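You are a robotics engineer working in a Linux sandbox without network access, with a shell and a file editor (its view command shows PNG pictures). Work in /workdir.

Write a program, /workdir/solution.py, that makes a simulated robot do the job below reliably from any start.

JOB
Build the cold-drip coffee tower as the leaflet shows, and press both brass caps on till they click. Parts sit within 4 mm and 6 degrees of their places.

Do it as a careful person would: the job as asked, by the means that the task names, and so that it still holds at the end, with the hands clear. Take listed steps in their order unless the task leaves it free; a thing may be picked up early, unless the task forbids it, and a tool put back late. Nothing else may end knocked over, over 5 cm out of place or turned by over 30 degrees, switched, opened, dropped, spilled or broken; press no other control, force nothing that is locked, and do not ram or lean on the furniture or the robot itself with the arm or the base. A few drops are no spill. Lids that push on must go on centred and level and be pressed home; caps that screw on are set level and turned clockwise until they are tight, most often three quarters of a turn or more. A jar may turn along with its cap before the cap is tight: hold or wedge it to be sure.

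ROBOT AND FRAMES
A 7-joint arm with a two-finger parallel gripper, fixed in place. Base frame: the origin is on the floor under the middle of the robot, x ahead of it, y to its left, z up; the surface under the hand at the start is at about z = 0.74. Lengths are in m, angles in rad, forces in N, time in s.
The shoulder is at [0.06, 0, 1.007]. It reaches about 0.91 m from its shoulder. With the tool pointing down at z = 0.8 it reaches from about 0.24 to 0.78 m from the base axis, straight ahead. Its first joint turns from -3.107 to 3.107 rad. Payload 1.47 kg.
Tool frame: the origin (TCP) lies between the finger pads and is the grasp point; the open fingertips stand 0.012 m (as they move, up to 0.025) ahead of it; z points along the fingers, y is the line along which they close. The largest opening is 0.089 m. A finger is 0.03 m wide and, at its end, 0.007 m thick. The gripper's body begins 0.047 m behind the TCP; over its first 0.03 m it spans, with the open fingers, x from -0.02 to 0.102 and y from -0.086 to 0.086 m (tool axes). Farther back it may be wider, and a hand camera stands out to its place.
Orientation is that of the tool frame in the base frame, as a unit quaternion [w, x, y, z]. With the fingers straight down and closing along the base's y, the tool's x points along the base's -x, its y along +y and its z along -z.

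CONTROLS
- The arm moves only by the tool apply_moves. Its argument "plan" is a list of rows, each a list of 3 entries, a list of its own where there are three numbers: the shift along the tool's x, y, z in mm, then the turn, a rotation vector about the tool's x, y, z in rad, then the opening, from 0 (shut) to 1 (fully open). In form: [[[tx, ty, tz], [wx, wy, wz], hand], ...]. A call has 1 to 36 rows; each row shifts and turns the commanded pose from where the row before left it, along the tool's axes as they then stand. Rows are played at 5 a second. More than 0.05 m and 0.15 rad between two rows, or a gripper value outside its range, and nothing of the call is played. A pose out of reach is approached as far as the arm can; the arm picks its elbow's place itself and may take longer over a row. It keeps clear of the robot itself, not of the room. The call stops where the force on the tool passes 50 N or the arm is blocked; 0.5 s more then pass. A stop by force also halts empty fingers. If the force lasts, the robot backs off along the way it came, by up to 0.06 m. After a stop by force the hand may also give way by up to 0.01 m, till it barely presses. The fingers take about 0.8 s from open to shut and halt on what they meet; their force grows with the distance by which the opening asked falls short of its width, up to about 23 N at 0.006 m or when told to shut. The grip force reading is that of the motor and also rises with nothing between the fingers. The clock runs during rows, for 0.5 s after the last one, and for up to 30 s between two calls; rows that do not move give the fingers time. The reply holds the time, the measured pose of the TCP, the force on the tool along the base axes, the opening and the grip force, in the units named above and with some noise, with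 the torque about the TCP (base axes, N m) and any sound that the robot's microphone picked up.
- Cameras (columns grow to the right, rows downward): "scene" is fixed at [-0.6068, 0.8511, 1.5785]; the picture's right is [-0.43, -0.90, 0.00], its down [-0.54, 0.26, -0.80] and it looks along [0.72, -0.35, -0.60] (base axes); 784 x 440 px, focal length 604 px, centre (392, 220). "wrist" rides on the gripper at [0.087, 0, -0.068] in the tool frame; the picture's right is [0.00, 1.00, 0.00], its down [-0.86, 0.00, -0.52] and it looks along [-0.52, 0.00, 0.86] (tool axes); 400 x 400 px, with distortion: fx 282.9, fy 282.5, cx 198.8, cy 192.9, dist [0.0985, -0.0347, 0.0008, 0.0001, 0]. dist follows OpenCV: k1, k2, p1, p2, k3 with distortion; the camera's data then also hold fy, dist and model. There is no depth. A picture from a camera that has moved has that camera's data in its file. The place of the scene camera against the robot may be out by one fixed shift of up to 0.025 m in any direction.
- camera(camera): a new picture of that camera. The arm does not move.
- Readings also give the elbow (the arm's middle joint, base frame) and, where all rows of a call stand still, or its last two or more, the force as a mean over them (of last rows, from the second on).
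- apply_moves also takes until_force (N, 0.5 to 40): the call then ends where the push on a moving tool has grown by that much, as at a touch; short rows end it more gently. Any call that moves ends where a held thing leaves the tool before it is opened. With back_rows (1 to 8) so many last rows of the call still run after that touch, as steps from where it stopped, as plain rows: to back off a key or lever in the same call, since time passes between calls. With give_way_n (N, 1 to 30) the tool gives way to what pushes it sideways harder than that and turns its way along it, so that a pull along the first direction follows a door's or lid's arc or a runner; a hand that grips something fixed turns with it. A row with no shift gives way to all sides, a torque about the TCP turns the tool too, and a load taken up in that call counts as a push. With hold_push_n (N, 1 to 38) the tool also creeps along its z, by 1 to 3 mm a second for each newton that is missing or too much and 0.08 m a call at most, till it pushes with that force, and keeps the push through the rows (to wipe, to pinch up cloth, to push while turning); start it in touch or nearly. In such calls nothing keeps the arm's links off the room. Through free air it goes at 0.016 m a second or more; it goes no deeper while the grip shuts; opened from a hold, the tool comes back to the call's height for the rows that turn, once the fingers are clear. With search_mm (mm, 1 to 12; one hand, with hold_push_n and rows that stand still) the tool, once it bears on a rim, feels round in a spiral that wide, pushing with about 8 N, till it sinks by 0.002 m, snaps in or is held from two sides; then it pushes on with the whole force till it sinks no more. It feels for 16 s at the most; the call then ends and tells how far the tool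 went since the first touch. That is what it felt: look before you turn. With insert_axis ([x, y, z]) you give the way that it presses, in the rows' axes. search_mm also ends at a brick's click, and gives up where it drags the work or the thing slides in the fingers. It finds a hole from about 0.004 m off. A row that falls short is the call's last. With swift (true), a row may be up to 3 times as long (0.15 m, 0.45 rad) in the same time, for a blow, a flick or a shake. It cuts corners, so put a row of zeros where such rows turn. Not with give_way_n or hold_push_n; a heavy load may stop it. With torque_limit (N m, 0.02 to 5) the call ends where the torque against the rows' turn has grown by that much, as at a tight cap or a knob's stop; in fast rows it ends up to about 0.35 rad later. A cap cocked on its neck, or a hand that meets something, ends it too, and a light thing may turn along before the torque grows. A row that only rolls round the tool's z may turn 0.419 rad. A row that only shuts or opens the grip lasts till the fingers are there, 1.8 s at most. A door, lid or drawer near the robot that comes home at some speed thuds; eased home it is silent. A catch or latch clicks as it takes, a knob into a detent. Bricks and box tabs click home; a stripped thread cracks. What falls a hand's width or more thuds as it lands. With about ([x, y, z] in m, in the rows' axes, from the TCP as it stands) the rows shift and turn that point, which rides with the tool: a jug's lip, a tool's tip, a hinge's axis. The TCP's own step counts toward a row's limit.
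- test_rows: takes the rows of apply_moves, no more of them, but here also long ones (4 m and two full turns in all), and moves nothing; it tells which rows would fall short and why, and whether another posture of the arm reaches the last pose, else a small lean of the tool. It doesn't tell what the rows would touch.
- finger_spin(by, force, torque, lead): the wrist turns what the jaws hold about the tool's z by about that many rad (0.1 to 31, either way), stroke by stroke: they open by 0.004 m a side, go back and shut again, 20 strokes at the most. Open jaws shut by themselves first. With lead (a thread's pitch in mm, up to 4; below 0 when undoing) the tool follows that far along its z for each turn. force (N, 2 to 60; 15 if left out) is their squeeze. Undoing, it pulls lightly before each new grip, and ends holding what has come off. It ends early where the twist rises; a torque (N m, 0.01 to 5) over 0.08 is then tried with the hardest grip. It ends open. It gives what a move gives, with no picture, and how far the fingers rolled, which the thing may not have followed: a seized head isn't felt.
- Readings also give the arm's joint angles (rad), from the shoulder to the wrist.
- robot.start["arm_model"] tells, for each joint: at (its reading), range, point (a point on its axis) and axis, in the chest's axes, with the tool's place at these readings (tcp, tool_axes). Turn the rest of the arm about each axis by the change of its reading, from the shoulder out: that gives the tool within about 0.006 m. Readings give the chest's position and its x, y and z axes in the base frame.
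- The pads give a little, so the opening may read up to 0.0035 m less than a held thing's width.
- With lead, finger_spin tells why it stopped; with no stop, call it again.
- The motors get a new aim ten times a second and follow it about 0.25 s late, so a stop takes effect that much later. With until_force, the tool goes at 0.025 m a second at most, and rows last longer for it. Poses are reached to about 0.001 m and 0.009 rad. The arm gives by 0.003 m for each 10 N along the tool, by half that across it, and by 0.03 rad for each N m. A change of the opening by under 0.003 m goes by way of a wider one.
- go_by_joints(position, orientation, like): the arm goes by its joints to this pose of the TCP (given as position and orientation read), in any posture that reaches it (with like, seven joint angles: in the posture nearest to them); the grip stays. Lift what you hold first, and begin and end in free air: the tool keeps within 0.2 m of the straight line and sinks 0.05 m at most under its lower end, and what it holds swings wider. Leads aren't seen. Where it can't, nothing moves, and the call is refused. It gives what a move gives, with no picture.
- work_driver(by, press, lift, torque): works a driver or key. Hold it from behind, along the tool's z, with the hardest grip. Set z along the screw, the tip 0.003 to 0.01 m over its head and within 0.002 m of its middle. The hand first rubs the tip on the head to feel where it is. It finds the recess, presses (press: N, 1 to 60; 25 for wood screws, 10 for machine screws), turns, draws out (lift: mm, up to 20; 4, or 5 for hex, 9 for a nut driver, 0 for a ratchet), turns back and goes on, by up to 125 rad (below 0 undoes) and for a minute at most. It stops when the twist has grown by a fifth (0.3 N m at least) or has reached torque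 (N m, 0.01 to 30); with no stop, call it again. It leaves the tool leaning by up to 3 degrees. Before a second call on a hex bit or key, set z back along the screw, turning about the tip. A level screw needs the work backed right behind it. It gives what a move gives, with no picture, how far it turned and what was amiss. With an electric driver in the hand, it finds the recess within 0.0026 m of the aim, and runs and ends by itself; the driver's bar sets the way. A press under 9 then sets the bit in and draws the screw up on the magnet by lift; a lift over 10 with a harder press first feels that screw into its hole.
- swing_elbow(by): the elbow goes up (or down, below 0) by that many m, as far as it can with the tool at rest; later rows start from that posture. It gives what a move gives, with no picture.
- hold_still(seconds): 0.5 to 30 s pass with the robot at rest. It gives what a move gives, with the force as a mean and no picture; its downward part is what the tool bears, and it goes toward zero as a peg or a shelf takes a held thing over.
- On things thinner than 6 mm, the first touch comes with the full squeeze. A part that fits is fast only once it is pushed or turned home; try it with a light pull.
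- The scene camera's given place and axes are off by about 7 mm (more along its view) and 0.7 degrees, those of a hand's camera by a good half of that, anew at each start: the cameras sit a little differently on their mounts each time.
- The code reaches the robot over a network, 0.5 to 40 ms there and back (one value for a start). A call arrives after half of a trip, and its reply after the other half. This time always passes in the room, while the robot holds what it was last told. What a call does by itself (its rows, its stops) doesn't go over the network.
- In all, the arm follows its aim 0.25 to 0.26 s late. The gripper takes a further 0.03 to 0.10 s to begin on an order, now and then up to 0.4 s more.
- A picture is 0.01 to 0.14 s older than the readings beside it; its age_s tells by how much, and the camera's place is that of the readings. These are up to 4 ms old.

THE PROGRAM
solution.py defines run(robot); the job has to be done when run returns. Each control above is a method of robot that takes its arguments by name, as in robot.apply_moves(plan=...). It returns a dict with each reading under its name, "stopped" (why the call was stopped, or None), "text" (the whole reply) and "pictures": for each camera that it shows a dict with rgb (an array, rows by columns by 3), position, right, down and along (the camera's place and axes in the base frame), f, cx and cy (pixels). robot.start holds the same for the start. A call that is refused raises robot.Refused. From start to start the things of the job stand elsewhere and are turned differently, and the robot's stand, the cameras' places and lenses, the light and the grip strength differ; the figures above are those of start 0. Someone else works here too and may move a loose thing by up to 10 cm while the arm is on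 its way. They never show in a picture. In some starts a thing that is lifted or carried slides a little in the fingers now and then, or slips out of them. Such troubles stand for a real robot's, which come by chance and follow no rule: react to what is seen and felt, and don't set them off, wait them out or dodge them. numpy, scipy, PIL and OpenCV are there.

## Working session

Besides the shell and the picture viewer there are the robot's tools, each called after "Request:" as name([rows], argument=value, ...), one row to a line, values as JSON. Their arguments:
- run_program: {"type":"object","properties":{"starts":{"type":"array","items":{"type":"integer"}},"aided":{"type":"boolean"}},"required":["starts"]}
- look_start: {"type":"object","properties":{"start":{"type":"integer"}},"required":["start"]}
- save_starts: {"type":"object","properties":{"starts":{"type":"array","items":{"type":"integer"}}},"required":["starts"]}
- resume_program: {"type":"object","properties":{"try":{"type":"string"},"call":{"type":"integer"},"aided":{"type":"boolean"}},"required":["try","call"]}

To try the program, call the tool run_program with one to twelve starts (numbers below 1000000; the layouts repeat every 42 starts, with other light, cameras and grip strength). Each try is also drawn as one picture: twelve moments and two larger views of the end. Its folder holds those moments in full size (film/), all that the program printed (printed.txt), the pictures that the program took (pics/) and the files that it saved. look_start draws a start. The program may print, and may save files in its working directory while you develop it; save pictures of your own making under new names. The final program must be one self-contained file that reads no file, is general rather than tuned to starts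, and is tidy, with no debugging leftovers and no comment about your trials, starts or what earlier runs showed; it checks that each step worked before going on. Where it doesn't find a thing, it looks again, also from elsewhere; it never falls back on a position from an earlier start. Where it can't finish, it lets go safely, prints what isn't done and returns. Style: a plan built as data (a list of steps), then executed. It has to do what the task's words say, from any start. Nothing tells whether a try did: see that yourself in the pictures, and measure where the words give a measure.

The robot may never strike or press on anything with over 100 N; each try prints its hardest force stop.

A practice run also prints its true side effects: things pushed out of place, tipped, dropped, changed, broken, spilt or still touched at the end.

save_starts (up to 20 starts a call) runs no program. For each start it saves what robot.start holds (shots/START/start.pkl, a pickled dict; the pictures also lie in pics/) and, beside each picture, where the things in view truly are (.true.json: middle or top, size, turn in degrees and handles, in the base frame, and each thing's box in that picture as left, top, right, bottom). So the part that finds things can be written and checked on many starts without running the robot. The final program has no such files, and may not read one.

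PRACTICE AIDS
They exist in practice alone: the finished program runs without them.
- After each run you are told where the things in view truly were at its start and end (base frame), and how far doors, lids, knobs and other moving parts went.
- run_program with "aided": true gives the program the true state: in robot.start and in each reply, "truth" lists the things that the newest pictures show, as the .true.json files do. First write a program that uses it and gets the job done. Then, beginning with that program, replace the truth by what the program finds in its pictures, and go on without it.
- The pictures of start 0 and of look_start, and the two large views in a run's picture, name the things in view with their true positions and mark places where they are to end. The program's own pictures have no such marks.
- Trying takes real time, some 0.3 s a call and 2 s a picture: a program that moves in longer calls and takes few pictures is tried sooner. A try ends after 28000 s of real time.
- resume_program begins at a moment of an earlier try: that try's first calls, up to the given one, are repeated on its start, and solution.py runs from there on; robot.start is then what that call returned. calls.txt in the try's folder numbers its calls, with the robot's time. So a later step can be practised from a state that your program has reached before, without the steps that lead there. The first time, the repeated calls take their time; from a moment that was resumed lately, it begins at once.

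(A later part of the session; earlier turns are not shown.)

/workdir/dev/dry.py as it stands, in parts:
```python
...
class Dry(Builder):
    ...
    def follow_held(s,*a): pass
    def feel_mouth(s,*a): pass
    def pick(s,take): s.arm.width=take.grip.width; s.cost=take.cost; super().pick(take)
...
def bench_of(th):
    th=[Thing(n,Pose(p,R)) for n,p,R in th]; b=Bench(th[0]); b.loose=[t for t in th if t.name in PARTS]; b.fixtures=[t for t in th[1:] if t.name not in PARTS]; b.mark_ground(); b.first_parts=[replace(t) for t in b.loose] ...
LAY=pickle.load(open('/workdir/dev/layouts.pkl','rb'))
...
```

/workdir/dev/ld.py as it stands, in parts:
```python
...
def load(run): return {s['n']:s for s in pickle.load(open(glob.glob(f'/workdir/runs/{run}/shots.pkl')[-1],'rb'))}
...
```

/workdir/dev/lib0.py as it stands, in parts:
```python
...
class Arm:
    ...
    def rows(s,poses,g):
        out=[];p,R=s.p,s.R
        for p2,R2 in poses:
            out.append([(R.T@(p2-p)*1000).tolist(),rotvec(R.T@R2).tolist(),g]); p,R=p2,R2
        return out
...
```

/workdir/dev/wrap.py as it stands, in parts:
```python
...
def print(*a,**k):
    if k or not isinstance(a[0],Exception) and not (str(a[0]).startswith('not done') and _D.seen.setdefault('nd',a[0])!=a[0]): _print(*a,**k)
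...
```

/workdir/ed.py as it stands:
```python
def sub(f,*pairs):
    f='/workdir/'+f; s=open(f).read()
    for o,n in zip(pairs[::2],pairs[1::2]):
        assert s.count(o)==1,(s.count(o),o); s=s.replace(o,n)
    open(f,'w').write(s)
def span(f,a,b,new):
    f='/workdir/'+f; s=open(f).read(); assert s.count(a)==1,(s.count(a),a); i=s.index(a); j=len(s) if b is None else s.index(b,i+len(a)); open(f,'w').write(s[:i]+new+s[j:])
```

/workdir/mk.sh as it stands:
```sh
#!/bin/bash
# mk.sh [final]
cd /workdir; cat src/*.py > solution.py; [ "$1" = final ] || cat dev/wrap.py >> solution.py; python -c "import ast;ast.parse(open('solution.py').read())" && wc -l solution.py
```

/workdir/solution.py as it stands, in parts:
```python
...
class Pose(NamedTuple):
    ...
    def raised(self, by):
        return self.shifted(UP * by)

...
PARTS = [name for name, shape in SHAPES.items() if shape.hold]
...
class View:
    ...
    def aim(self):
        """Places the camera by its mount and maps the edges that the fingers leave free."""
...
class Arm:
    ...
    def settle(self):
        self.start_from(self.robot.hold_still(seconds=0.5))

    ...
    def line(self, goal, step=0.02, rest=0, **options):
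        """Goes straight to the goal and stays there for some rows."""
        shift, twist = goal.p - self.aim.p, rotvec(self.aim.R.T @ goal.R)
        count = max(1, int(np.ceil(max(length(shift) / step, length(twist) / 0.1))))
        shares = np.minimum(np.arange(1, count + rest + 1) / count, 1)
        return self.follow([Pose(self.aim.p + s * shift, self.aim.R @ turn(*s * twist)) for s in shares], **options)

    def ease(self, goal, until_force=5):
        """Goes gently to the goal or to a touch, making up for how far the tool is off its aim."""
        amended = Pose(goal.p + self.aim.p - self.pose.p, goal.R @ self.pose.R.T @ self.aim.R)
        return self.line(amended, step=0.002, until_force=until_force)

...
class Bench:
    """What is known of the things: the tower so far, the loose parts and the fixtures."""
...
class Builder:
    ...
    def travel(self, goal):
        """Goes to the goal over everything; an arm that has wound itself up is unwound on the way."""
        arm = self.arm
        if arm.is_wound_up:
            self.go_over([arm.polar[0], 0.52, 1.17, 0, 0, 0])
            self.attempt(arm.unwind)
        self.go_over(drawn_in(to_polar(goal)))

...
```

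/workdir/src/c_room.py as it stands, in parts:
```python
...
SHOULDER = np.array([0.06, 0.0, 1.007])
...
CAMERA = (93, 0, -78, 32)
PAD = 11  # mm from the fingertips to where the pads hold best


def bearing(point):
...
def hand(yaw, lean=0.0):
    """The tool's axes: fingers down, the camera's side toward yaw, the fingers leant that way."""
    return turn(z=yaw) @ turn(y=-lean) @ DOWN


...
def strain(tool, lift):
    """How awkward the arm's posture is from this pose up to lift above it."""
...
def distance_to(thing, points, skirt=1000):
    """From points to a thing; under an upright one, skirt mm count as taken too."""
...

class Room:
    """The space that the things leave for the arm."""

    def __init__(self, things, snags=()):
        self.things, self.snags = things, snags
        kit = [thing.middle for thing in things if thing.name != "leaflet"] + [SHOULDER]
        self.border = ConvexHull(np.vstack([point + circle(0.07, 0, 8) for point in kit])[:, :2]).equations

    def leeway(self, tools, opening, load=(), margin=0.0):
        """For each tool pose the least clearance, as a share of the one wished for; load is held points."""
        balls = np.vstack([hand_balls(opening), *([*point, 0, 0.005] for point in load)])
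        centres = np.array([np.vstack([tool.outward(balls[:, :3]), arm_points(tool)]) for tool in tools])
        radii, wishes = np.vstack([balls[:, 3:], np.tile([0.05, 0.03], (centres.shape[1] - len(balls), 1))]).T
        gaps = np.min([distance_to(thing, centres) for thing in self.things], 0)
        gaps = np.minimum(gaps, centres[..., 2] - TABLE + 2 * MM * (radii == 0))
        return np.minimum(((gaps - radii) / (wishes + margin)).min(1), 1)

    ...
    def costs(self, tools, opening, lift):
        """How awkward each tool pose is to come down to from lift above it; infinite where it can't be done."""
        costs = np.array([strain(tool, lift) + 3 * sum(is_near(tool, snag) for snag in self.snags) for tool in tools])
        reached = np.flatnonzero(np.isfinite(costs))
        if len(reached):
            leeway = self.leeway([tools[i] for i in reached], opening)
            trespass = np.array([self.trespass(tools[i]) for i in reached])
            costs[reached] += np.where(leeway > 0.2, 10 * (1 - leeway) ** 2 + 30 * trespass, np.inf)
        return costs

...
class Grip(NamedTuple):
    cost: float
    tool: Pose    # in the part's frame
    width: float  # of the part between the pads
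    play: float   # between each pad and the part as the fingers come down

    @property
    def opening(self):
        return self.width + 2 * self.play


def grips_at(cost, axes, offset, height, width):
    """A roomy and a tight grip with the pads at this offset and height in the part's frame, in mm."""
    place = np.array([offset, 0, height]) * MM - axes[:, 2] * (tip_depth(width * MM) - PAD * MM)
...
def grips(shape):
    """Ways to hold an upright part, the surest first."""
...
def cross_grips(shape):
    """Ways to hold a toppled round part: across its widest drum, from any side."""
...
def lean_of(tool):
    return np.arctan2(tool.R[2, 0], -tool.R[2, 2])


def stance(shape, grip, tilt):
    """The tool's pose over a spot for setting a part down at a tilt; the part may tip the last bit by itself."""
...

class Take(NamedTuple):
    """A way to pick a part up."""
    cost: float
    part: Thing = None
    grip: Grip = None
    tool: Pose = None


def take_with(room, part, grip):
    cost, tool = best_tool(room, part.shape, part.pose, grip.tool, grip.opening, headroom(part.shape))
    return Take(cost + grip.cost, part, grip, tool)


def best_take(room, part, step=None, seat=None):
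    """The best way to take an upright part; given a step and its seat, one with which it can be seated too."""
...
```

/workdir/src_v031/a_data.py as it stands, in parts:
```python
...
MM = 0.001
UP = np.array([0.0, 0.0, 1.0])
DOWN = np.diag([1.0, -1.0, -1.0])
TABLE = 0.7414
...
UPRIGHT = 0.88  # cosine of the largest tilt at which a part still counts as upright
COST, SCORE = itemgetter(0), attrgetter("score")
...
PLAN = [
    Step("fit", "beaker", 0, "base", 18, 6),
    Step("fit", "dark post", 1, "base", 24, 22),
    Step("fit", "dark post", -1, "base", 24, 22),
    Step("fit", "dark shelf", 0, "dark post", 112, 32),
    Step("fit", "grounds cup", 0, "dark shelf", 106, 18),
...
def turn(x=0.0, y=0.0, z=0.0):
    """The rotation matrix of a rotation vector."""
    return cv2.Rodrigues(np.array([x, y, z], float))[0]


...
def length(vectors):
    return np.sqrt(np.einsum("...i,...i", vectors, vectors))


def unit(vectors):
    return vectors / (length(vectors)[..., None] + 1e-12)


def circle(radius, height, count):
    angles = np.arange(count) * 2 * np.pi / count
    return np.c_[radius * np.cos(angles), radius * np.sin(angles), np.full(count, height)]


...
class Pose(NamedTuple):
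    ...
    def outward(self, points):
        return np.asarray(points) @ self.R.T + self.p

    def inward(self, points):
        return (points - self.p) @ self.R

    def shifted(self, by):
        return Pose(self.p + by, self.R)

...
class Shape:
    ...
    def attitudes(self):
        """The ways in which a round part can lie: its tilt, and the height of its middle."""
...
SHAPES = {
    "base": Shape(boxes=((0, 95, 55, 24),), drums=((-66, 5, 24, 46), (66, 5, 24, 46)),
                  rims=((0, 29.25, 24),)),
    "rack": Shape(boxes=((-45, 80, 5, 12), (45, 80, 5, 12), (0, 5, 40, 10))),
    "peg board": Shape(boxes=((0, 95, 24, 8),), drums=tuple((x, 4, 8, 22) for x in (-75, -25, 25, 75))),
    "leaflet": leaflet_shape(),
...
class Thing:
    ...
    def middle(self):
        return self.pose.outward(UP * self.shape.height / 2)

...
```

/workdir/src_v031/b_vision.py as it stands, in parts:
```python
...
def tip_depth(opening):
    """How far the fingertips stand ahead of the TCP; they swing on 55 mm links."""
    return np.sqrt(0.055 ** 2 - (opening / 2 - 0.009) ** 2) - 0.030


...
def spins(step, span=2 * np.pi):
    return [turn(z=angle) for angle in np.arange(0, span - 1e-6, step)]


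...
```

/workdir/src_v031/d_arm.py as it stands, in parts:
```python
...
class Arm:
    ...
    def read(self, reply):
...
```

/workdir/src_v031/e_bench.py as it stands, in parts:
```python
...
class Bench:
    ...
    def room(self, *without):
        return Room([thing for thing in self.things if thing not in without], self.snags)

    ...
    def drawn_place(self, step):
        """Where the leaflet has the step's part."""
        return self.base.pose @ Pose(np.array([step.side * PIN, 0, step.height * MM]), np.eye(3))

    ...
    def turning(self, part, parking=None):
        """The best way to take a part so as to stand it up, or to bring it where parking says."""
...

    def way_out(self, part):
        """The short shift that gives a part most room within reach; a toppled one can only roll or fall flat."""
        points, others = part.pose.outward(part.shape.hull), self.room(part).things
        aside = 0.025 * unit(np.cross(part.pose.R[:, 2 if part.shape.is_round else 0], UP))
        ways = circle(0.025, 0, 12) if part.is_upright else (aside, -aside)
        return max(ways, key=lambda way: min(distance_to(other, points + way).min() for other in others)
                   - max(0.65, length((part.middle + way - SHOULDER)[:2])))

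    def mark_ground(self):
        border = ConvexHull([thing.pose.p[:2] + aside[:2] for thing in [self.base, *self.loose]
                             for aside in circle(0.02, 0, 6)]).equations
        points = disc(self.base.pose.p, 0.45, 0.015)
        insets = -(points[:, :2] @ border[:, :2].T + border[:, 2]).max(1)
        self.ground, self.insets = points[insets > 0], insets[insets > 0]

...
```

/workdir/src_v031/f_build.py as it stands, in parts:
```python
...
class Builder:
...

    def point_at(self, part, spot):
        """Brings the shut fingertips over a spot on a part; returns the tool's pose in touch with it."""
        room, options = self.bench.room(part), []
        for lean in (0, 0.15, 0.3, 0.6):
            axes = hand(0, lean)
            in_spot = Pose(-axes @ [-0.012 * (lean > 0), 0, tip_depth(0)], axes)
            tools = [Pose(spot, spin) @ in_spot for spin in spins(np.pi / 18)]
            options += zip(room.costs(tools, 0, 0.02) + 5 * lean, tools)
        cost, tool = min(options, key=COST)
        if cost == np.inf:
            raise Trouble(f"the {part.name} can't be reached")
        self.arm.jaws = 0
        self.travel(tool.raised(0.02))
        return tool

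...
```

```bash
cd /workdir && export OMP_NUM_THREADS=1 OPENBLAS_NUM_THREADS=1 && cat res.sh dev/resume.py dev/wrap.py; grep -n "UPRIGHT" src/*.py | cut -c1-170
```

```text
#!/bin/bash
cd /workdir; ./mk.sh; cat dev/resume.py >> solution.py; echo "_RESUME=('$1',$2)" >> solution.py; awk -v t=$2 '$2>=t-3 && $2<=t+3' runs/$1/calls.txt

def _resumed(self):
    run,t=_RESUME; L=_pk.load(open(f'/workdir/runs/{run}/shots.pkl','rb')); f=[s for s in L if s['step']][0]; m=self.arm.mount; m.pose=Pose(*f['mount'][:2]); m.zoom=f['mount'][2]
    def tool_of(r):
        w,x,y,z=r['orientation']; return Pose(np.array(r['position']),Rotation.from_quat([x,y,z,w]).as_matrix())
    things_of=lambda s:[Thing(n,Pose(p,R)) for n,p,R,h in s['things']]
    _D.shots+=[dict(s,n=-1000+s['n']) for s in L if not s['step'] or s is f]
    old=[View(s['pictures']['wrist'],tool_of(s['last']),s['last']['opening'],m) for s in L if not s['step']]
    A=[s for s in L if s['last']['time']>=t][0]; th=things_of(f); b=self.bench=Bench(th[0]); b.loose=[x for x in th if x.name in PARTS]; b.mark_ground(); b.first_parts=b.loose; b.first_views=old[1:9]
    b.mat_tint=log_tint(old,th[0].pose.outward(np.vstack([circle(r,0,40) for r in (.115,.13,.145)])))
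    th=things_of(A); b.base=th[0]; b.fixtures=[x for x in th[1:] if x.name not in PARTS]; b.loose=[x for x in th if x.name in PARTS]
    for st in PLAN:
        for x in b.loose[:]:
            if x.name==st.part and length(x.pose.p-b.drawn_place(st).p)<.006:
                b.fitted[st]=x; b.loose.remove(x)
                if st.part=='brass cap': self.clicked.add(st.side)
    _D.step=self.undone[0]; self.arm.jaws=self.arm.opening; self.attempt(self.recover)
Builder.survey=_resumed


# ================= dev wrapper =================
import pickle as _pk, sys as _sys, time as _time, traceback as _tb
np.set_printoptions(suppress=True,linewidth=200,precision=1)
_NAME={'tower base':'base','coffee beaker':'beaker','brass dripper':'dripper'}
_DROP={}
class _D: dropped=set(); seen={}; truth=None; shots=[]; last=None; log=None; b=None; step=None; t=0
def _say(*a): print(f'{_D.t:6.1f}',*a,file=_D.log,flush=True)
def _who(n=2):
    f=_sys._getframe(n); out=[]
    while f and len(out)<3:
        if isinstance(f.f_locals.get('self'),Builder) and not f.f_code.co_name.startswith(('_','<')): out.append(f.f_code.co_name)
        f=f.f_back
    return '<'.join(out)
def _true(t):
    c=[x for x in _D.truth or [] if _NAME.get(x['name'],x['name'])==t.name]
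    if not c: return ''
    x=min(c,key=lambda x:length(t.middle-x['centre'])); return f"dT={(t.middle-x['centre'])*1000} tiltT={x['tilt']}"
def _desc(t): return f"{t.name} s={t.score:.2f} at {t.middle*1000} tilt {np.degrees(t.pose.tilt):.1f} {_true(t)}"
class _Proxy:
    def __init__(s,r): s.r=r; s.start=r.start; s.Refused=r.Refused; _D.truth=r.start.get('truth'); _D.last=r.start; s.n=0
    def __getattr__(s,name):
        def call(**kw):
            s.n+=1; drop=False; _D.lastname=name
            if name=='swing_elbow': _D.j0=_D.b.arm.joints
            if _D.t>2400: raise RuntimeError('too long')
            if name=='apply_moves' and _DROP and _D.b.held and _who()=='go_over<travel<seat_held' and _D.step not in _D.dropped:
                _D.dropped.add(_D.step); rng=np.random.default_rng(int(_D.b.arm.pose.p[0]**2*1e9)); drop=rng.random()<_DROP.get(_D.b.held.name,0)
                if drop:
                    P=kw['plan']; k=int(rng.integers(0,max(1,min(12,len(P)-5)))); w=min(1,(_D.b.arm.opening+.008)/OPEN)
                    kw['plan']=P[:k]+[[a,b,w] for a,b,c in P[k:k+3]]+[[[0,0,0],[0,0,0],c] for c in (w,w,0,0)]; _say('INJECT',_D.b.held.name,k,len(P))
            try: r=getattr(s.r,name)(**kw)
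            except s.Refused as e: _say('REFUSED',name,e); raise
            if drop: r=dict(r,stopped='the held thing left the tool')
            _D.truth=r.get('truth',_D.truth)
            for x in r.get('truth',[]):
                old=_D.seen.setdefault(x['name'],[]); nm=_NAME.get(x['name'],x['name']); c=np.array(x['centre'])
                if all(length(o-c)>.004 for o in old):
                    if nm in SHAPES and len(old)>=SHAPES[nm].count and not (_D.b.held and _D.b.held.name==nm): _say(f'#{s.n} TRUTH MOVED',nm,'to',c*1000,'tilt',x['tilt'])
                    old.append(c)
            if name=='camera':
                b=_D.b; st=[(t.name,t.pose.p,t.pose.R,t is b.held) for t in b.bench.things] if b and b.bench else []
                _D.shots.append(dict(n=s.n,who=_who(),step=tuple(_D.step or ()),pictures=r['pictures'],truth=_D.truth,things=st,grip=b.held and tuple(b.grip.tool),last={k:v for k,v in _D.last.items() if k not in('pictures','truth')},mount=(b.arm.mount.pose.p,b.arm.mount.pose.R,b.arm.mount.zoom)))
                _say(f'#{s.n} look',_who())
            elif 'position' in r:
                _D.last=r; _D.t=r['time']; _D.n=s.n
            return r
        return call
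def _patch(cls,name,after):
    old=getattr(cls,name)
    def _new(self,*a,**k):
        out=old(self,*a,**k); after(self,out,*a,**k); return out
    setattr(cls,name,_new)
def _after_follow(arm,out,tools,**k):
    L=_D.last; g=tools[-1]; extra=[l for l in L['text'].split('\n') if l.split(':')[0] not in L and l.strip() and not l.startswith(('joints allow','stopped'))]
    _say(f"#{_D.n} {_who(3)} n={len(tools)} p={arm.pose.p*1000} err={(arm.pose.p-g.p)*1000} {np.degrees(length(rotvec(g.R.T@arm.pose.R))):.1f}d F={arm.force} w={arm.opening*1000:.1f}/{arm.jaws*1000:.0f}",k or '',(arm.stopped or '').replace('the force on the tool changed by as much as was asked','TOUCH').split('; the commanded')[0],' '.join(extra)[:200],'HEARD '+str(L['heard']) if L.get('heard') else '')
_patch(Arm,'follow',_after_follow)
def _after_survey(b,out):
    m=b.arm.mount; _say('mount',(m.pose.p-Mount().pose.p)*1000,rotvec(m.pose.R@Mount().pose.R.T)*1000,f'{m.zoom:.4f}','missing',b.bench.missing(),'cpu',_time.process_time())
    for t in b.bench.things: _say('   ',_desc(t))
_patch(Builder,'survey',_after_survey)
_fit=fit
def fit(views,group,*a,**k):
    before=group[0].pose; mid=group[0].middle; out=_fit(views,group,*a,**k); f=_sys._getframe(1)
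    if isinstance(f.f_locals.get('self'),(Builder,Bench)) and f.f_code.co_name!='follow_held':
        t=group[0]; sc=outline_match(views,group,_D.b.bench.things)
        _say('    fit',f.f_code.co_name,t.name,'moved',(t.middle-mid)*1000,np.degrees(rotvec(t.pose.R@before.R.T)),f's={sc[0]:.2f}/{sc[1]:.2f} tilt {np.degrees(t.pose.tilt):.1f}',_true(t))
    return out
_fh=Builder.follow_held
def _follow_held(b,view,g):
    was=view.tool@g.tool.inverse(); _fh(b,view,g); t=b.held
    _say('    HELD',t.name,'moved',(t.pose.p-was.p)@view.tool.R*1000,np.degrees(rotvec(t.pose.R@was.R.T))@view.tool.R,'s=%.2f/%.2f'%outline_match([view],[t],b.bench.things),f'tilt {np.degrees(t.pose.tilt):.1f}',_true(t))
Builder.follow_held=_follow_held
_patch(Builder,'lower',lambda b,o,tool,tr:_say('    LOWER',b.held.name,o,(b.arm.pose.p-tool.p)*1000))
_patch(Builder,'check_seat',lambda b,o,step:_say('    SEATED',_desc(b.bench.fitted[step]),'off',(b.bench.fitted[step].pose.p-b.bench.drawn_place(step).p)*1000))
_patch(Bench,'leads',lambda b,o,v,c,ce,r:_D.step and b.missing() and [_say(f'    LEAD r={r} c={len(c)}',_desc(t)) for t in o[:2]])
_patch(Builder,'feel_mouth',lambda b,o,t:_say('    FELT',_desc(t)))
_pick=Builder.pick
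def _pick2(b,take):
    _say('    TAKE',take.part.name,f'cost {take.cost:.1f}/{take.grip.cost:.1f}',take.grip.tool.p*1000,np.degrees(tipping(-take.grip.tool.R[:,2])[:2]),f'lean {lean_of(take.tool):.2f}',f'w {take.grip.opening*1000:.0f} spare {spare_reach(take.tool)*1000:.0f} yaw {to_polar(take.tool)[3]:.1f}'); return _pick(b,take)
Builder.pick=_pick2
def _step(name):
    old=getattr(Builder,name)
    def _new(self,step,*a,**k):
        _D.step=step; _say('==',*step[:3]); return old(self,step,*a,**k)
    setattr(Builder,name,_new)
_step('fit'); _step('press')
_patch(Builder,'__init__',lambda b,o,r:setattr(_D,'b',b))
_patch(Arm,'unwind',lambda a,o:_say('UNTWIST',_D.j0*10,a.joints*10,a.pose.p*1000,a.stopped,_D.lastname))
_fn=find_nearby
def find_nearby(views,t,*a,**k):
    o=_fn(views,t,*a,**k); _sys._getframe(1).f_code.co_name=='find_on_seat' and _say('    near',_desc(o),'off',(o.pose.p-t.pose.p)*1000); return o
_patch(Trouble,'__init__',lambda e,o,*a:_say('TROUBLE',*a,'<'.join(f.name for f in _tb.extract_stack()[::-1][3:12])))
_print=print
def print(*a,**k):
    if k or not isinstance(a[0],Exception) and not (str(a[0]).startswith('not done') and _D.seen.setdefault('nd',a[0])!=a[0]): _print(*a,**k)
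_run=run
def run(robot):
    _D.log=open('log.txt','w')
    try: _run(_Proxy(robot))
    except Exception: _say(_tb.format_exc()); print(_tb.format_exc()[-600:])
    finally:
        _pk.dump(_D.shots,open('shots.pkl','wb')); print('t',_D.t,'pics',len(_D.shots),'cpu',round(_time.process_time()))
src/a_data.py:25:UPRIGHT = 0.88  # cosine of the largest tilt at which a part still counts as upright
src/a_data.py:337:        return self.pose.R[2, 2] > UPRIGHT
src/a_data.py:351:        stands = abs(self.pose.R[2, 2]) > UPRIGHT
src/c_room.py:257:    on_side = shape.is_round and abs(axis[2]) < UPRIGHT
src/f_build.py:395:            if part.name == "beaker" and abs(part.pose.R[2, 2]) > UPRIGHT and not bench.is_at_home(part):
```

```bash
cd /workdir && export OMP_NUM_THREADS=1 OPENBLAS_NUM_THREADS=1 && python - <<'E'
from ed import *
sub('src/a_data.py','''    @property
    def shape(self):
        return SHAPES[self.name] if''','''    @property
    def is_on_end(self):
        return abs(self.pose.R[2, 2]) > UPRIGHT

    @property
    def shape(self):
        return SHAPES[self.name] if''','''        stands = abs(self.pose.R[2, 2]) > UPRIGHT
        return self.pose @ Pose(UP * (self.shape.height if stands else''','''        return self.pose @ Pose(UP * (self.shape.height if self.is_on_end else''')
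sub('src/c_room.py','load=(), margin=0.0):','load=(), margin=0.0, skirt=1000):','[distance_to(thing, centres) for','[distance_to(thing, centres, skirt) for',
'''class Take(NamedTuple):''','''def pointing(room, spot, way):
    """How to put the shut fingertips on a spot and draw them this way.

    Gives the cost, the tool's pose on the spot, and one as high from which it comes in under any shelf.
    """
    options = []
    for lean, back in itertools.product((0, 0.15, 0.3, 0.6, -0.3, -0.6, -0.75), (0, 0.03, 0.06)):
        axes = hand(0, lean)
        in_spot = Pose(-axes @ [-0.012 * np.sign(lean), 0, tip_depth(0)], axes)
        tools, entries = ([Pose(spot, spin) @ in_spot.shifted([-np.sign(lean) * by, 0, 0])
                           for spin in spins(np.pi / 18)] for by in (0, back))
        leeway = np.min([room.leeway([tool.shifted(by) for tool in tools], 0, skirt=0)
                         for by in (0, UP * HOVER, way / 2, way)], 0)
        costs = room.costs(entries, 0, 0.02) + 5 * abs(lean) + 30 * back + crowding(leeway)
        options += zip(costs + [strain(tool, HOVER) for tool in tools], tools, entries)
    return min(options, key=COST)


class Take(NamedTuple):''',
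'''np.where(leeway > 0.2, 10 * (1 - leeway) ** 2 + 30 * trespass, np.inf)''','crowding(leeway) + 30 * trespass',
'''class Room:''','''def crowding(leeway):
    return np.where(leeway > 0.2, 10 * (1 - leeway) ** 2, np.inf)


class Room:''',
'''PAD = 11  # mm from the fingertips to where the pads hold best
''','''PAD = 11  # mm from the fingertips to where the pads hold best
HOVER = 8 * MM  # of the fingertips over what they are about to touch
''')
span('src/e_bench.py','    def way_out(self, part):','    def mark_ground','''    def ways_out(self, part):
        """The short shifts open to a part, first those that give it most room within reach."""
        points, others = part.pose.outward(part.shape.hull), self.room(part).things

        def gap(way, skirt):
            return min(distance_to(other, points + way, skirt).min() for other in others if other not in floors)

        floors = [other for other in others if other.shape.boxes
                  and other.pose.p[2] + other.shape.boxes[0][3] * MM < points[:, 2].min() + 4 * MM]
        aside = 0.025 * unit(np.cross(part.pose.R[:, 2 if part.shape.is_round else 0], UP))
        ways = circle(0.025, 0, 24) if part.is_on_end else (aside, -aside)
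        return sorted((way for way in ways if gap(way / 2, 0) > min(0, gap(0, 0)) - 3 * MM),
                      key=lambda way: max(0.65, length((part.middle + way - SHOULDER)[:2])) - gap(way, 1000))

''')
span('src/f_build.py','    def point_at(self','    def feel_mouth','''    def point_at(self, part, spot, ways=np.zeros((1, 3))):
        pass

''')
E
cat > dev/t7.py <<'E'
sys=__import__('sys'); sys.argv=['','src']; exec(open('/workdir/dev/dry.py').read()); np.set_printoptions(suppress=True,precision=3)
b=bench_of(LAY[14])
for s in PLAN[:10]: b.loose.remove(next(p for p in b.loose if p.name==s.part)); b.fitted[s]=Thing(s.part,b.drawn_place(s))
cap=min((p for p in b.loose if p.name=='brass cap'),key=lambda p:p.pose.p[1]); cap.pose=Pose(np.array([.2765,.457,.776+.0085]),DOWN)
print(b.base.pose.p,b.base.pose.inward(cap.middle))
for way in b.ways_out(cap):
  for off in (0,.2):
    t0=time.time(); c,t,e=pointing(b.room(cap),cap.top+way*off,way); print(way@b.base.pose.R,off,round(c,1),round(lean_of(t),2),t.R[:,2]@b.base.pose.R,round(length(t.p-e.p),3),round(time.time()-t0,1))
E
python dev/t7.py
```

```text
[0.303 0.498 0.741] [-0.047 -0.012  0.035]
[ 0.001 -0.025 -0.   ] 0 inf 0.0 [-0.  0. -1.] 0.0 1.2
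[ 0.001 -0.025 -0.   ] 0.2 12.3 -0.75 [ 0.143  0.667 -0.732] 0.06 1.2
[-0.005 -0.024 -0.   ] 0 inf 0.0 [-0.  0. -1.] 0.0 1.2
[-0.005 -0.024 -0.   ] 0.2 12.3 -0.75 [ 0.143  0.667 -0.732] 0.06 1.2
[ 0.008 -0.024 -0.   ] 0 inf 0.0 [-0.  0. -1.] 0.0 1.2
[ 0.008 -0.024 -0.   ] 0.2 10.6 -0.75 [ 0.025  0.681 -0.732] 0.06 1.2
[-0.011 -0.022 -0.   ] 0 inf 0.0 [-0.  0. -1.] 0.0 1.2
[-0.011 -0.022 -0.   ] 0.2 inf 0.0 [-0.  0. -1.] 0.0 1.2
[ 0.014 -0.021 -0.   ] 0 inf 0.0 [-0.  0. -1.] 0.0 1.2
[ 0.014 -0.021 -0.   ] 0.2 10.9 -0.75 [ 0.025  0.681 -0.732] 0.06 1.2
[-0.017 -0.019  0.   ] 0 inf 0.0 [-0.  0. -1.] 0.0 1.2
[-0.017 -0.019  0.   ] 0.2 inf 0.0 [-0.  0. -1.] 0.0 1.2
[ 0.019 -0.017 -0.   ] 0 inf 0.0 [-0.  0. -1.] 0.0 1.2
[ 0.019 -0.017 -0.   ] 0.2 inf 0.0 [-0.  0. -1.] 0.0 1.2
[-0.021 -0.014  0.   ] 0 inf 0.0 [-0.  0. -1.] 0.0 1.2
[-0.021 -0.014  0.   ] 0.2 inf 0.0 [-0.  0. -1.] 0.0 1.2
[ 0.022 -0.011 -0.   ] 0 inf 0.0 [-0.  0. -1.] 0.0 1.2
[ 0.022 -0.011 -0.   ] 0.2 inf 0.0 [-0.  0. -1.] 0.0 1.2
[ 0.024 -0.005 -0.   ] 0 inf 0.0 [-0.  0. -1.] 0.0 1.2
[ 0.024 -0.005 -0.   ] 0.2 inf 0.0 [-0.  0. -1.] 0.0 1.2
[0.005 0.024 0.   ] 0 inf 0.0 [-0.  0. -1.] 0.0 1.2
[0.005 0.024 0.   ] 0.2 inf 0.0 [-0.  0. -1.] 0.0 1.2
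[0.011 0.022 0.   ] 0 inf 0.0 [-0.  0. -1.] 0.0 1.2
[0.011 0.022 0.   ] 0.2 inf 0.0 [-0.  0. -1.] 0.0 1.2
[ 0.017  0.019 -0.   ] 0 inf 0.0 [-0.  0. -1.] 0.0 1.2
[ 0.017  0.019 -0.   ] 0.2 inf 0.0 [-0.  0. -1.] 0.0 1.2
[ 0.025  0.001 -0.   ] 0 inf 0.0 [-0.  0. -1.] 0.0 1.2
[ 0.025  0.001 -0.   ] 0.2 inf 0.0 [-0.  0. -1.] 0.0 1.3
[ 0.021  0.014 -0.   ] 0 inf 0.0 [-0.  0. -1.] 0.0 1.4
[ 0.021  0.014 -0.   ] 0.2 inf 0.0 [-0.  0. -1.] 0.0 1.4
[ 0.024  0.008 -0.   ] 0 inf 0.0 [-0.  0. -1.] 0.0 1.3
[ 0.024  0.008 -0.   ] 0.2 inf 0.0 [-0.  0. -1.] 0.0 1.4
```

```bash
cd /workdir && export OMP_NUM_THREADS=1 OPENBLAS_NUM_THREADS=1 && ./mk.sh final && cat >> solution.py <<'E'

def run(robot):
    import pickle
    np.set_printoptions(suppress=True, precision=4)
    th=[Thing(n,Pose(p,R)) for n,p,R in pickle.load(open('/workdir/dev/layouts.pkl','rb'))[14]]
    B=Builder(robot); arm=B.arm
    b=B.bench=Bench(th[0]); b.loose=[t for t in th if t.name in PARTS]; b.fixtures=[t for t in th[1:] if t.name not in PARTS]
    for s in PLAN[:10]: b.loose.remove(next(p for p in b.loose if p.name==s.part)); b.fitted[s]=Thing(s.part,b.drawn_place(s))
    cap=min((p for p in b.loose if p.name=='brass cap'),key=lambda p:p.pose.p[1])
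    def show(tag):
        r=robot.camera(camera='scene'); robot.camera(camera='wrist')
        c=[t for t in r['truth'] if t['name']=='brass cap' and t['centre'][0]<.39]
        print(tag,arm.pose.p,arm.force,arm.stopped,arm.joints,[(t['centre'],t['tilt']) for t in c]); return c
    c=show('start')
    cap.pose=Pose(np.array([.2765,.457,.776+.0085]),DOWN)
    way=b.ways_out(cap)[2]
    c,t,e=pointing(b.room(cap),cap.top+way*.2,way)
    arm.jaws=0; B.travel(e.raised(.02)); show('entry')
    arm.line(t.raised(HOVER),step=.005,until_force=4); show('hover')
    arm.ease(t.raised(-.008),until_force=2); show('touch')
    arm.line(arm.aim.shifted(way),step=.003,hold_push_n=3,insert_axis=(-arm.aim.R[2]).tolist()); show('drawn')
    arm.settle(); arm.line(arm.aim.raised(HOVER)); arm.line(e.raised(.02)); show('out')
E
```

```text
2007 solution.py
```

Request:
resume_program(try="031_start2072", call=325, aided=true)

```text
start 2072: the program ran to its end; ended at 738 s after 20 calls; force stops 0; side effects: none; picture: runs/036_start2072/film.png
truly, at the start (base frame, m): tower base middle [0.303, 0.498, 0.764], turned -138.0 degrees; coffee beaker middle [0.153, 0.584, 0.781], turned 72.0 degrees; dark post middle [0.456, 0.317, 0.809], turned -41.0 degrees; pale post middle [0.522, 0.392, 0.8], turned -41.0 degrees; dark post middle [0.489, 0.354, 0.809], turned -41.0 degrees; pale post middle [0.555, 0.429, 0.8], turned -41.0 degrees; dark shelf middle [0.18, 0.7, 0.759], turned -42.0 degrees; pale shelf middle [0.317, 0.718, 0.756], turned 136.0 degrees; grounds cup middle [0.15, 0.431, 0.769], turned -11.0 degrees; mesh filter middle [0.278, 0.283, 0.756], turned 13.0 degrees; drip ring middle [0.44, 0.444, 0.75], turned -33.0 degrees; brass dripper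 middle [0.645, 0.527, 0.758], turned -123.0 degrees; water flask middle [0.499, 0.529, 0.779], turned -116.0 degrees; flask lid middle [0.032, 0.632, 0.755], turned -158.0 degrees; brass cap middle [0.412, 0.575, 0.75], turned 13.0 degrees; brass cap middle [0.385, 0.278, 0.75], turned -72.0 degrees
truly, at the end (base frame, m): tower base middle [0.303, 0.498, 0.764], turned -138.0 degrees; coffee beaker middle [0.303, 0.498, 0.799], turned 52.0 degrees; dark post middle [0.254, 0.454, 0.826], turned -14.0 degrees; pale post middle [0.254, 0.454, 0.916], turned -19.0 degrees; dark post middle [0.352, 0.542, 0.826], turned -17.0 degrees; pale post middle [0.352, 0.542, 0.916], turned -19.0 degrees; dark shelf middle [0.304, 0.498, 0.859], turned 42.0 degrees; pale shelf middle [0.303, 0.497, 0.951], turned 42.0 degrees; grounds cup middle [0.304, 0.498, 0.874], turned -9.0 degrees; drip ring middle [0.304, 0.497, 0.903], turned -21.0 degrees; brass dripper middle [0.645, 0.527, 0.758], turned -123.0 degrees; water flask middle [0.499, 0.529, 0.779], turned -116.0 degrees; flask lid middle [0.032, 0.632, 0.755], turned -158.0 degrees; brass cap middle [0.412, 0.575, 0.75], turned 13.0 degrees; brass cap middle [0.276, 0.458, 0.776], turned -154.0 degrees; peg board middle [0.506, 0.373, 0.752], turned -41.0 degrees
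start [0.2422 0.4812 0.9945] [ 0.2 -0.3  0. ] None [ 1.183  0.124  0.005  1.813  0.052  1.192 -1.356] [([0.276, 0.457, 0.776], 146)]
entry [0.325  0.4016 0.831 ] [ 0.11 -0.11 -0.57] None [ 0.833  0.298 -0.127  2.196  1.037  0.967  0.827] [([0.276, 0.457, 0.776], 146)]
hover [0.2852 0.4494 0.8195] [0.9 0.4 0.1] None [ 0.909  0.335 -0.049  2.183  1.122  0.86   0.864] [([0.276, 0.457, 0.776], 146)]
touch [0.2863 0.4479 0.8097] [0.7 0.  0.4] stopped in row 7: the force on the tool changed by as much as was asked; the commanded pose now lies on the row's line, as far along as the tool got [ 0.902  0.358 -0.044  2.182  1.138  0.852  0.838] [([0.276, 0.458, 0.776], 145)]
drawn [0.3074 0.4354 0.7985] [-0.2 -0.3  0.1] it fell short [ 0.864  0.4   -0.063  2.154  1.122  0.88   0.801] [([0.276, 0.458, 0.776], 145)]
out [0.3241 0.4027 0.8302] [ 1.3 -0.3 -0.6] None [ 0.817  0.298 -0.105  2.196  1.035  0.958  0.829] [([0.276, 0.458, 0.776], 145)]
```

```bash
cd /workdir && cat > dev/sc.py <<'E'
import cv2,glob,sys,numpy as np,json
d=glob.glob(f'/workdir/runs/{sys.argv[1]}*')[0]; P=np.array([float(a) for a in sys.argv[2:5]]); rows=[]
for cam,h in(('scene',35),('wrist',70)):
    ims=[]
    for f in sorted(glob.glob(f'{d}/pics/*_{cam}.png'))[-6:]:
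        j=json.load(open(f[:-3]+'json')); q=np.array([j['right'],j['down'],j['along']])@(P-j['position']); u=(q[:2]/q[2]*j['f']+[j['cx'],j['cy']]).astype(int)
        im=np.pad(cv2.imread(f),((200,200),(200,200),(0,0)))[u[1]+200-h:u[1]+200+h,u[0]+200-h:u[0]+200+h]
        ims.append(cv2.resize((255*(im/255.)**.7).astype(np.uint8),(240,240),interpolation=cv2.INTER_CUBIC))
    rows.append(np.hstack(ims))
cv2.imwrite('/workdir/v/a.png',np.vstack(rows))
E
python dev/sc.py 036 .276 .457 .78
```

```text
(no output)
```

View /workdir/v/a.png

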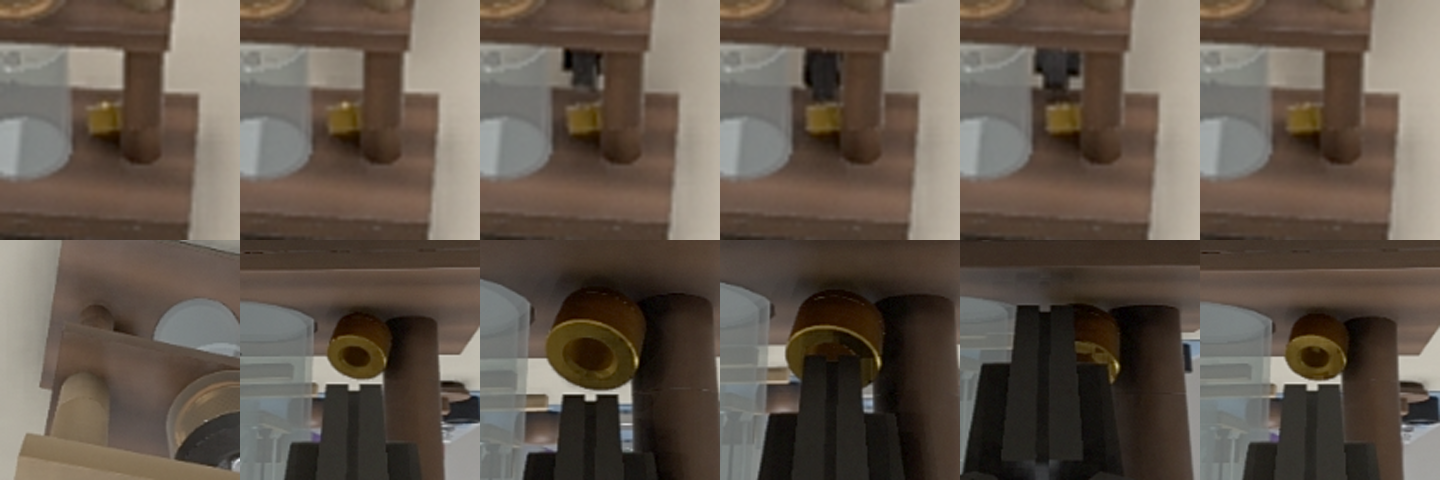

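```bash
cd /workdir && export OMP_NUM_THREADS=1 OPENBLAS_NUM_THREADS=1 && cp src_v031/e_bench.py src_v031/f_build.py src/ && python - <<'E'
from ed import *
span('src/c_room.py','def pointing(','class Take(','''class Rake(NamedTuple):
    """A way to reach over a part with the leant, shut fingers and draw it toward the hand."""
    tool: Pose   # with the fingertips just behind the part
    entry: Pose  # from which it gets there along the fingers
    way: np.ndarray


def rakes(part):
    points = part.pose.outward(part.shape.hull)
    for lean, spin, aside in itertools.product((0.6, 0.9, -0.6, -0.75, -0.9), spins(np.pi / 18), (0, -0.005, 0.005)):
        axes = spin @ hand(0, lean)
        overhang, across, along = -np.sign(lean) * axes[:, 0], axes[:, 1], axes[:, 2]
        crest = points[np.argmin(points @ overhang)]
        crest = crest + across * (across @ (part.middle - crest) + aside)
        tool = Pose(crest - 0.017 * overhang - (tip_depth(0) - 0.007) * along, axes)
        yield Rake(tool, tool.shifted(-0.09 * along), -0.03 * unit(along * [1, 1, 0]))


''')
sub('src/c_room.py','HOVER = 8 * MM  # of the fingertips over what they are about to touch\n','')
sub('src/f_build.py','abs(part.pose.R[2, 2]) > UPRIGHT','part.is_on_end')
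sub('src/e_bench.py','''    def mark_ground(self):''','''    def raking(self, part):
        """The best way to rake a round part into the open, if there is any."""
        room, options, points = self.room(part), list(rakes(part)), part.pose.outward(part.shape.hull)
        points = points[points[:, 2] >= part.middle[2]]
        paths = points + np.array([np.outer((0, 0.3, 0.6, 1), rake.way) for rake in options])[:, :, None]
        gaps = np.min([distance_to(other, paths, 0) for other in room.things], (0, 3))
        leeway = np.min([room.leeway([rake.tool.shifted(share * rake.way) for rake in options], 0, skirt=0)
                         for share in (0, 0.5, 1)], 0)
        costs = room.costs([rake.entry for rake in options], 0, 0) + crowding(leeway)
        costs += [strain(rake.tool, 0) + strain(rake.tool.shifted(rake.way), 0.03) for rake in options]
        costs[gaps.min(1) < np.minimum(gaps[:, 0], 0) - 2 * MM] = np.inf
        self.dbg = costs.min()
        return options[costs.argmin()] if costs.min() < np.inf else None

    def mark_ground(self):''')
E
cat > dev/t8.py <<'E'
import sys; par=int(sys.argv[1]); sys.argv=['','src']; exec(open('/workdir/dev/dry.py').read()); np.set_printoptions(suppress=True,precision=0)
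def can(b,p): return (best_take(b.room(p),p) if p.is_upright else b.turning(p)).cost<np.inf
n=Counter(); t0=time.time(); hard=[]
for lay,th in sorted(LAY.items()):
  if lay%2!=par: continue
  for j,k in enumerate((12,12,14,16,5)):
    rng=np.random.default_rng(j*100+lay); b=bench_of(th); st=PLAN[k]
    for s in PLAN[:k]:
        if s.action=='fit': b.loose.remove(next(p for p in b.loose if p.name==s.part)); b.fitted[s]=Thing(s.part,b.drawn_place(s))
    part=next(p for p in b.loose if p.name==st.part); sh=SHAPES[part.name]
    while True:
        tilt,h=sh.attitudes[rng.integers(len(sh.attitudes))]; R=turn(z=rng.uniform(0,7))@turn(y=tilt); xy=rng.uniform(-.16,.16,2); on=abs(xy[0])<.09 and abs(xy[1])<.05
        if j==0 and not on: continue
        q=Pose(b.base.pose.outward([*xy,h+.024*on])-R[:,2]*sh.height/2,R); pts=q.outward(sh.hull)
        if min(distance_to(o,pts,0).min() for o in b.things if o is not part)>-.0005 and distance_to(b.base,pts).min()<.03 and length(xy)>.035: part.pose=q; break
    if can(b,part): res='take'
    else:
        hard.append((lay,k,tuple(part.pose))); res='hard'
    n[st.part,'base' if on else 'table',res]+=1
pickle.dump(hard,open(f'/workdir/dev/hard{par}.pkl','wb'))
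print(sorted(n.items()),round(time.time()-t0))
E
(timeout 1500 python dev/t8.py 0 > /tmp/d0 2>&1 & timeout 1500 python dev/t8.py 1 > /tmp/d1 2>&1; wait); cat /tmp/d0 /tmp/d1
```

```text
Still running in the background as job /tmp/bash_jobs.1000/6429a5ad0142 (pid 10728).
```

```bash
cd /workdir; cat /tmp/d0 /tmp/d1; ps aux | grep t8 | head -4; ls dev/hard*
```

```text
agent    10734  0.0  0.0   7696  3288 ?        S    02:21   0:00 timeout 1500 python dev/t8.py 0
agent    10735  0.0  0.0   7696  3260 ?        S    02:21   0:00 timeout 1500 python dev/t8.py 1
```

```bash
cd /workdir && export OMP_NUM_THREADS=1 OPENBLAS_NUM_THREADS=1 && python - <<'E'
from ed import *
sub('dev/t8.py','''def can(b,p): return (best_take(b.room(p),p) if p.is_upright else b.turning(p)).cost<np.inf
''','''def can(b,p):
    room=b.room(p); room.things=[t for t in room.things if distance_to(t,p.middle)<.2]
    if p.is_upright: return any(take_with(room,p,g).cost<np.inf for g in grips(p.shape))
    G=[g for g in cross_grips(p.shape) if g.play<.004]
    for g in G[::3 if p.is_on_end else 1]:
        if (p.pose@g.tool).R[2,2]>.1 and p.is_on_end: continue
        if take_with(room,p,g).cost<np.inf and (-.9<lean_of(stance(SHAPES[p.name],g,0))<1.3 or abs(lean_of(g.tool))>.7 and -.9<lean_of(stance(SHAPES[p.name],g,1.2 if p.shape.is_flat else np.pi/2))<1.3): return True
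    return False
''',"    while True:\n        tilt","    for _ in range(3000):\n        tilt","    if can(b,part)","    else: continue\n    if can(b,part)",",res]+=1",",res]+=1; print(lay,j,res,round(time.time()-t0),file=sys.stderr,flush=True)")
E
(timeout 560 python dev/t8.py 0 > /tmp/d0 2>/tmp/e0 & timeout 560 python dev/t8.py 1 > /tmp/d1 2>/tmp/e1; wait); cat /tmp/d0 /tmp/d1; tail -n 2 /tmp/e0 /tmp/e1
```

```text
[(('brass cap', 'base', 'hard'), 17), (('brass cap', 'base', 'take'), 5), (('brass cap', 'table', 'hard'), 7), (('brass cap', 'table', 'take'), 9), (('dripper', 'base', 'hard'), 5), (('dripper', 'base', 'take'), 1), (('dripper', 'table', 'hard'), 2), (('dripper', 'table', 'take'), 11), (('flask lid', 'base', 'hard'), 2), (('flask lid', 'base', 'take'), 2), (('flask lid', 'table', 'hard'), 4), (('flask lid', 'table', 'take'), 11), (('mesh filter', 'base', 'hard'), 2), (('mesh filter', 'base', 'take'), 1), (('mesh filter', 'table', 'hard'), 2), (('mesh filter', 'table', 'take'), 14)] 112
[(('brass cap', 'base', 'hard'), 18), (('brass cap', 'base', 'take'), 5), (('brass cap', 'table', 'hard'), 3), (('brass cap', 'table', 'take'), 12), (('dripper', 'base', 'hard'), 2), (('dripper', 'table', 'hard'), 3), (('dripper', 'table', 'take'), 14), (('flask lid', 'base', 'take'), 6), (('flask lid', 'table', 'hard'), 3), (('flask lid', 'table', 'take'), 10), (('mesh filter', 'base', 'hard'), 1), (('mesh filter', 'base', 'take'), 1), (('mesh filter', 'table', 'hard'), 2), (('mesh filter', 'table', 'take'), 15)] 97
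==> /tmp/e0 <==
36 3 take 110
36 4 hard 112

==> /tmp/e1 <==
37 3 take 94
37 4 hard 97
```

```bash
cd /workdir && export OMP_NUM_THREADS=1 OPENBLAS_NUM_THREADS=1 && cat > dev/t9.py <<'E'
exec(open('/workdir/dev/t8.py').read().split('n=Counter()')[0])
n=Counter(); t0=time.time()
for lay,k,pose in pickle.load(open(f'/workdir/dev/hard{par}.pkl','rb')):
    b=bench_of(LAY[lay]); st=PLAN[k]
    for s in PLAN[:k]:
        if s.action=='fit': b.loose.remove(next(p for p in b.loose if p.name==s.part)); b.fitted[s]=Thing(s.part,b.drawn_place(s))
    part=next(p for p in b.loose if p.name==st.part); part.pose=Pose(*pose); d=Dry(b); d.travel=lambda g:0
    try: d.point_at(part,part.top-b.way_out(part)*.2*(not part.is_upright)); old=True
    except Trouble: old=False
    at=b.base.pose.inward(part.middle)[:2]*1000; out=[]; ok=False; far=(length(part.middle[:2]-SHOULDER[:2])-length(b.base.pose.p[:2]-SHOULDER[:2]))*1000
    for i in range(3):
        r=b.raking(part)
        if not r: break
        out.append(f'{b.dbg:.0f}/{lean_of(r.tool):.1f}'); part.pose=part.pose.shifted(r.way)
        if (np.abs(b.base.pose.inward(part.middle)[:2])>[.095,.055]).any() and (low:=part.pose.outward(part.shape.hull)[:,2].min())>TABLE+.01:
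            part.pose=part.pose.raised(TABLE-low)
            while distance_to(b.base,part.pose.outward(part.shape.hull)).min()<.005: part.pose=part.pose.shifted(r.way*.1)
        if ok:=can(b,part): break
    n['old',old,'new',ok]+=1
    if not ok: print(lay,part.name,at,f'tilt {np.degrees(part.pose.tilt):.0f} far {far:.0f}',old,*out,flush=True)
print(n,round(time.time()-t0))
E
(timeout 570 python dev/t9.py 0 > /tmp/d0 2>&1 & timeout 570 python dev/t9.py 1 > /tmp/d1 2>&1; wait); cat /tmp/d0 /tmp/d1
```

```text
0 mesh filter [ 27. -42.] tilt 122 far 48 False
2 brass cap [50. 20.] tilt 180 far -6 False
4 brass cap [ 7. 45.] tilt 180 far 35 False
4 brass cap [81. 75.] tilt 180 far 111 False
4 flask lid [-37.  40.] tilt 141 far -0 False
6 brass cap [-42. -40.] tilt 90 far 43 False
6 flask lid [ 22. -87.] tilt 56 far 87 True
8 brass cap [-35. -20.] tilt 90 far 16 False
8 dripper [ 93. -93.] tilt 90 far 109 True
10 dripper [ 75. -37.] tilt 0 far 60 False
12 brass cap [ 63. -30.] tilt 132 far 42 False
12 brass cap [55. 21.] tilt 0 far -10 False
14 brass cap [-21.  65.] tilt 0 far 9 False
14 flask lid [81. 22.] tilt 90 far 83 False
16 dripper [-48.  31.] tilt 180 far -34 False
16 flask lid [148.   5.] tilt 0 far 143 False
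18 brass cap [-71. -91.] tilt 90 far 86 True
18 dripper [-77. -93.] tilt 180 far 88 True
22 brass cap [18. 34.] tilt 90 far -32 False
28 brass cap [ 85. -38.] tilt 180 far 69 False
30 brass cap [-35. -27.] tilt 90 far 19 False
30 dripper [ 78. -32.] tilt 180 far 54 False
32 brass cap [ 83. -95.] tilt 180 far 106 False
32 dripper [-71. -49.] tilt 90 far 46 False
36 brass cap [-32. -24.] tilt 132 far 24 False
36 mesh filter [62. 20.] tilt 122 far -15 False
Counter({('old', False, 'new', False): 22, ('old', False, 'new', True): 12, ('old', True, 'new', False): 4, ('old', True, 'new', True): 3}) 51
3 brass cap [-22.  28.] tilt 0 far -32 False
5 brass cap [-37. -29.] tilt 180 far 16 False
5 dripper [-117.  -12.] tilt 180 far -19 False
7 brass cap [-78. -18.] tilt 180 far -10 False
9 brass cap [-42.  34.] tilt 0 far -42 False
11 brass cap [ 39. -42.] tilt 132 far 53 False
13 dripper [-31. -33.] tilt 0 far -40 False
15 brass cap [-44.  28.] tilt 180 far -37 False
17 mesh filter [37. 20.] tilt 180 far -5 False
19 brass cap [-29.  36.] tilt 132 far -37 False
21 brass cap [-51. -19.] tilt 180 far 4 False
21 brass cap [ 70. -79.] tilt 90 far 98 False
25 brass cap [-28. -40.] tilt 0 far 32 False
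27 dripper [-57. -30.] tilt 180 far 15 False
29 brass cap [35. 36.] tilt 90 far -23 False
29 brass cap [-68. -98.] tilt 132 far 81 False
31 brass cap [-46. -77.] tilt 132 far 62 False
33 brass cap [-22. -32.] tilt 0 far 34 False
37 brass cap [85. 16.] tilt 180 far 85 False
37 brass cap [-23.  40.] tilt 90 far -5 False
37 mesh filter [134. -38.] tilt 180 far 116 True
Counter({('old', False, 'new', False): 20, ('old', False, 'new', True): 6, ('old', True, 'new', True): 5, ('old', True, 'new', False): 1}) 47
```

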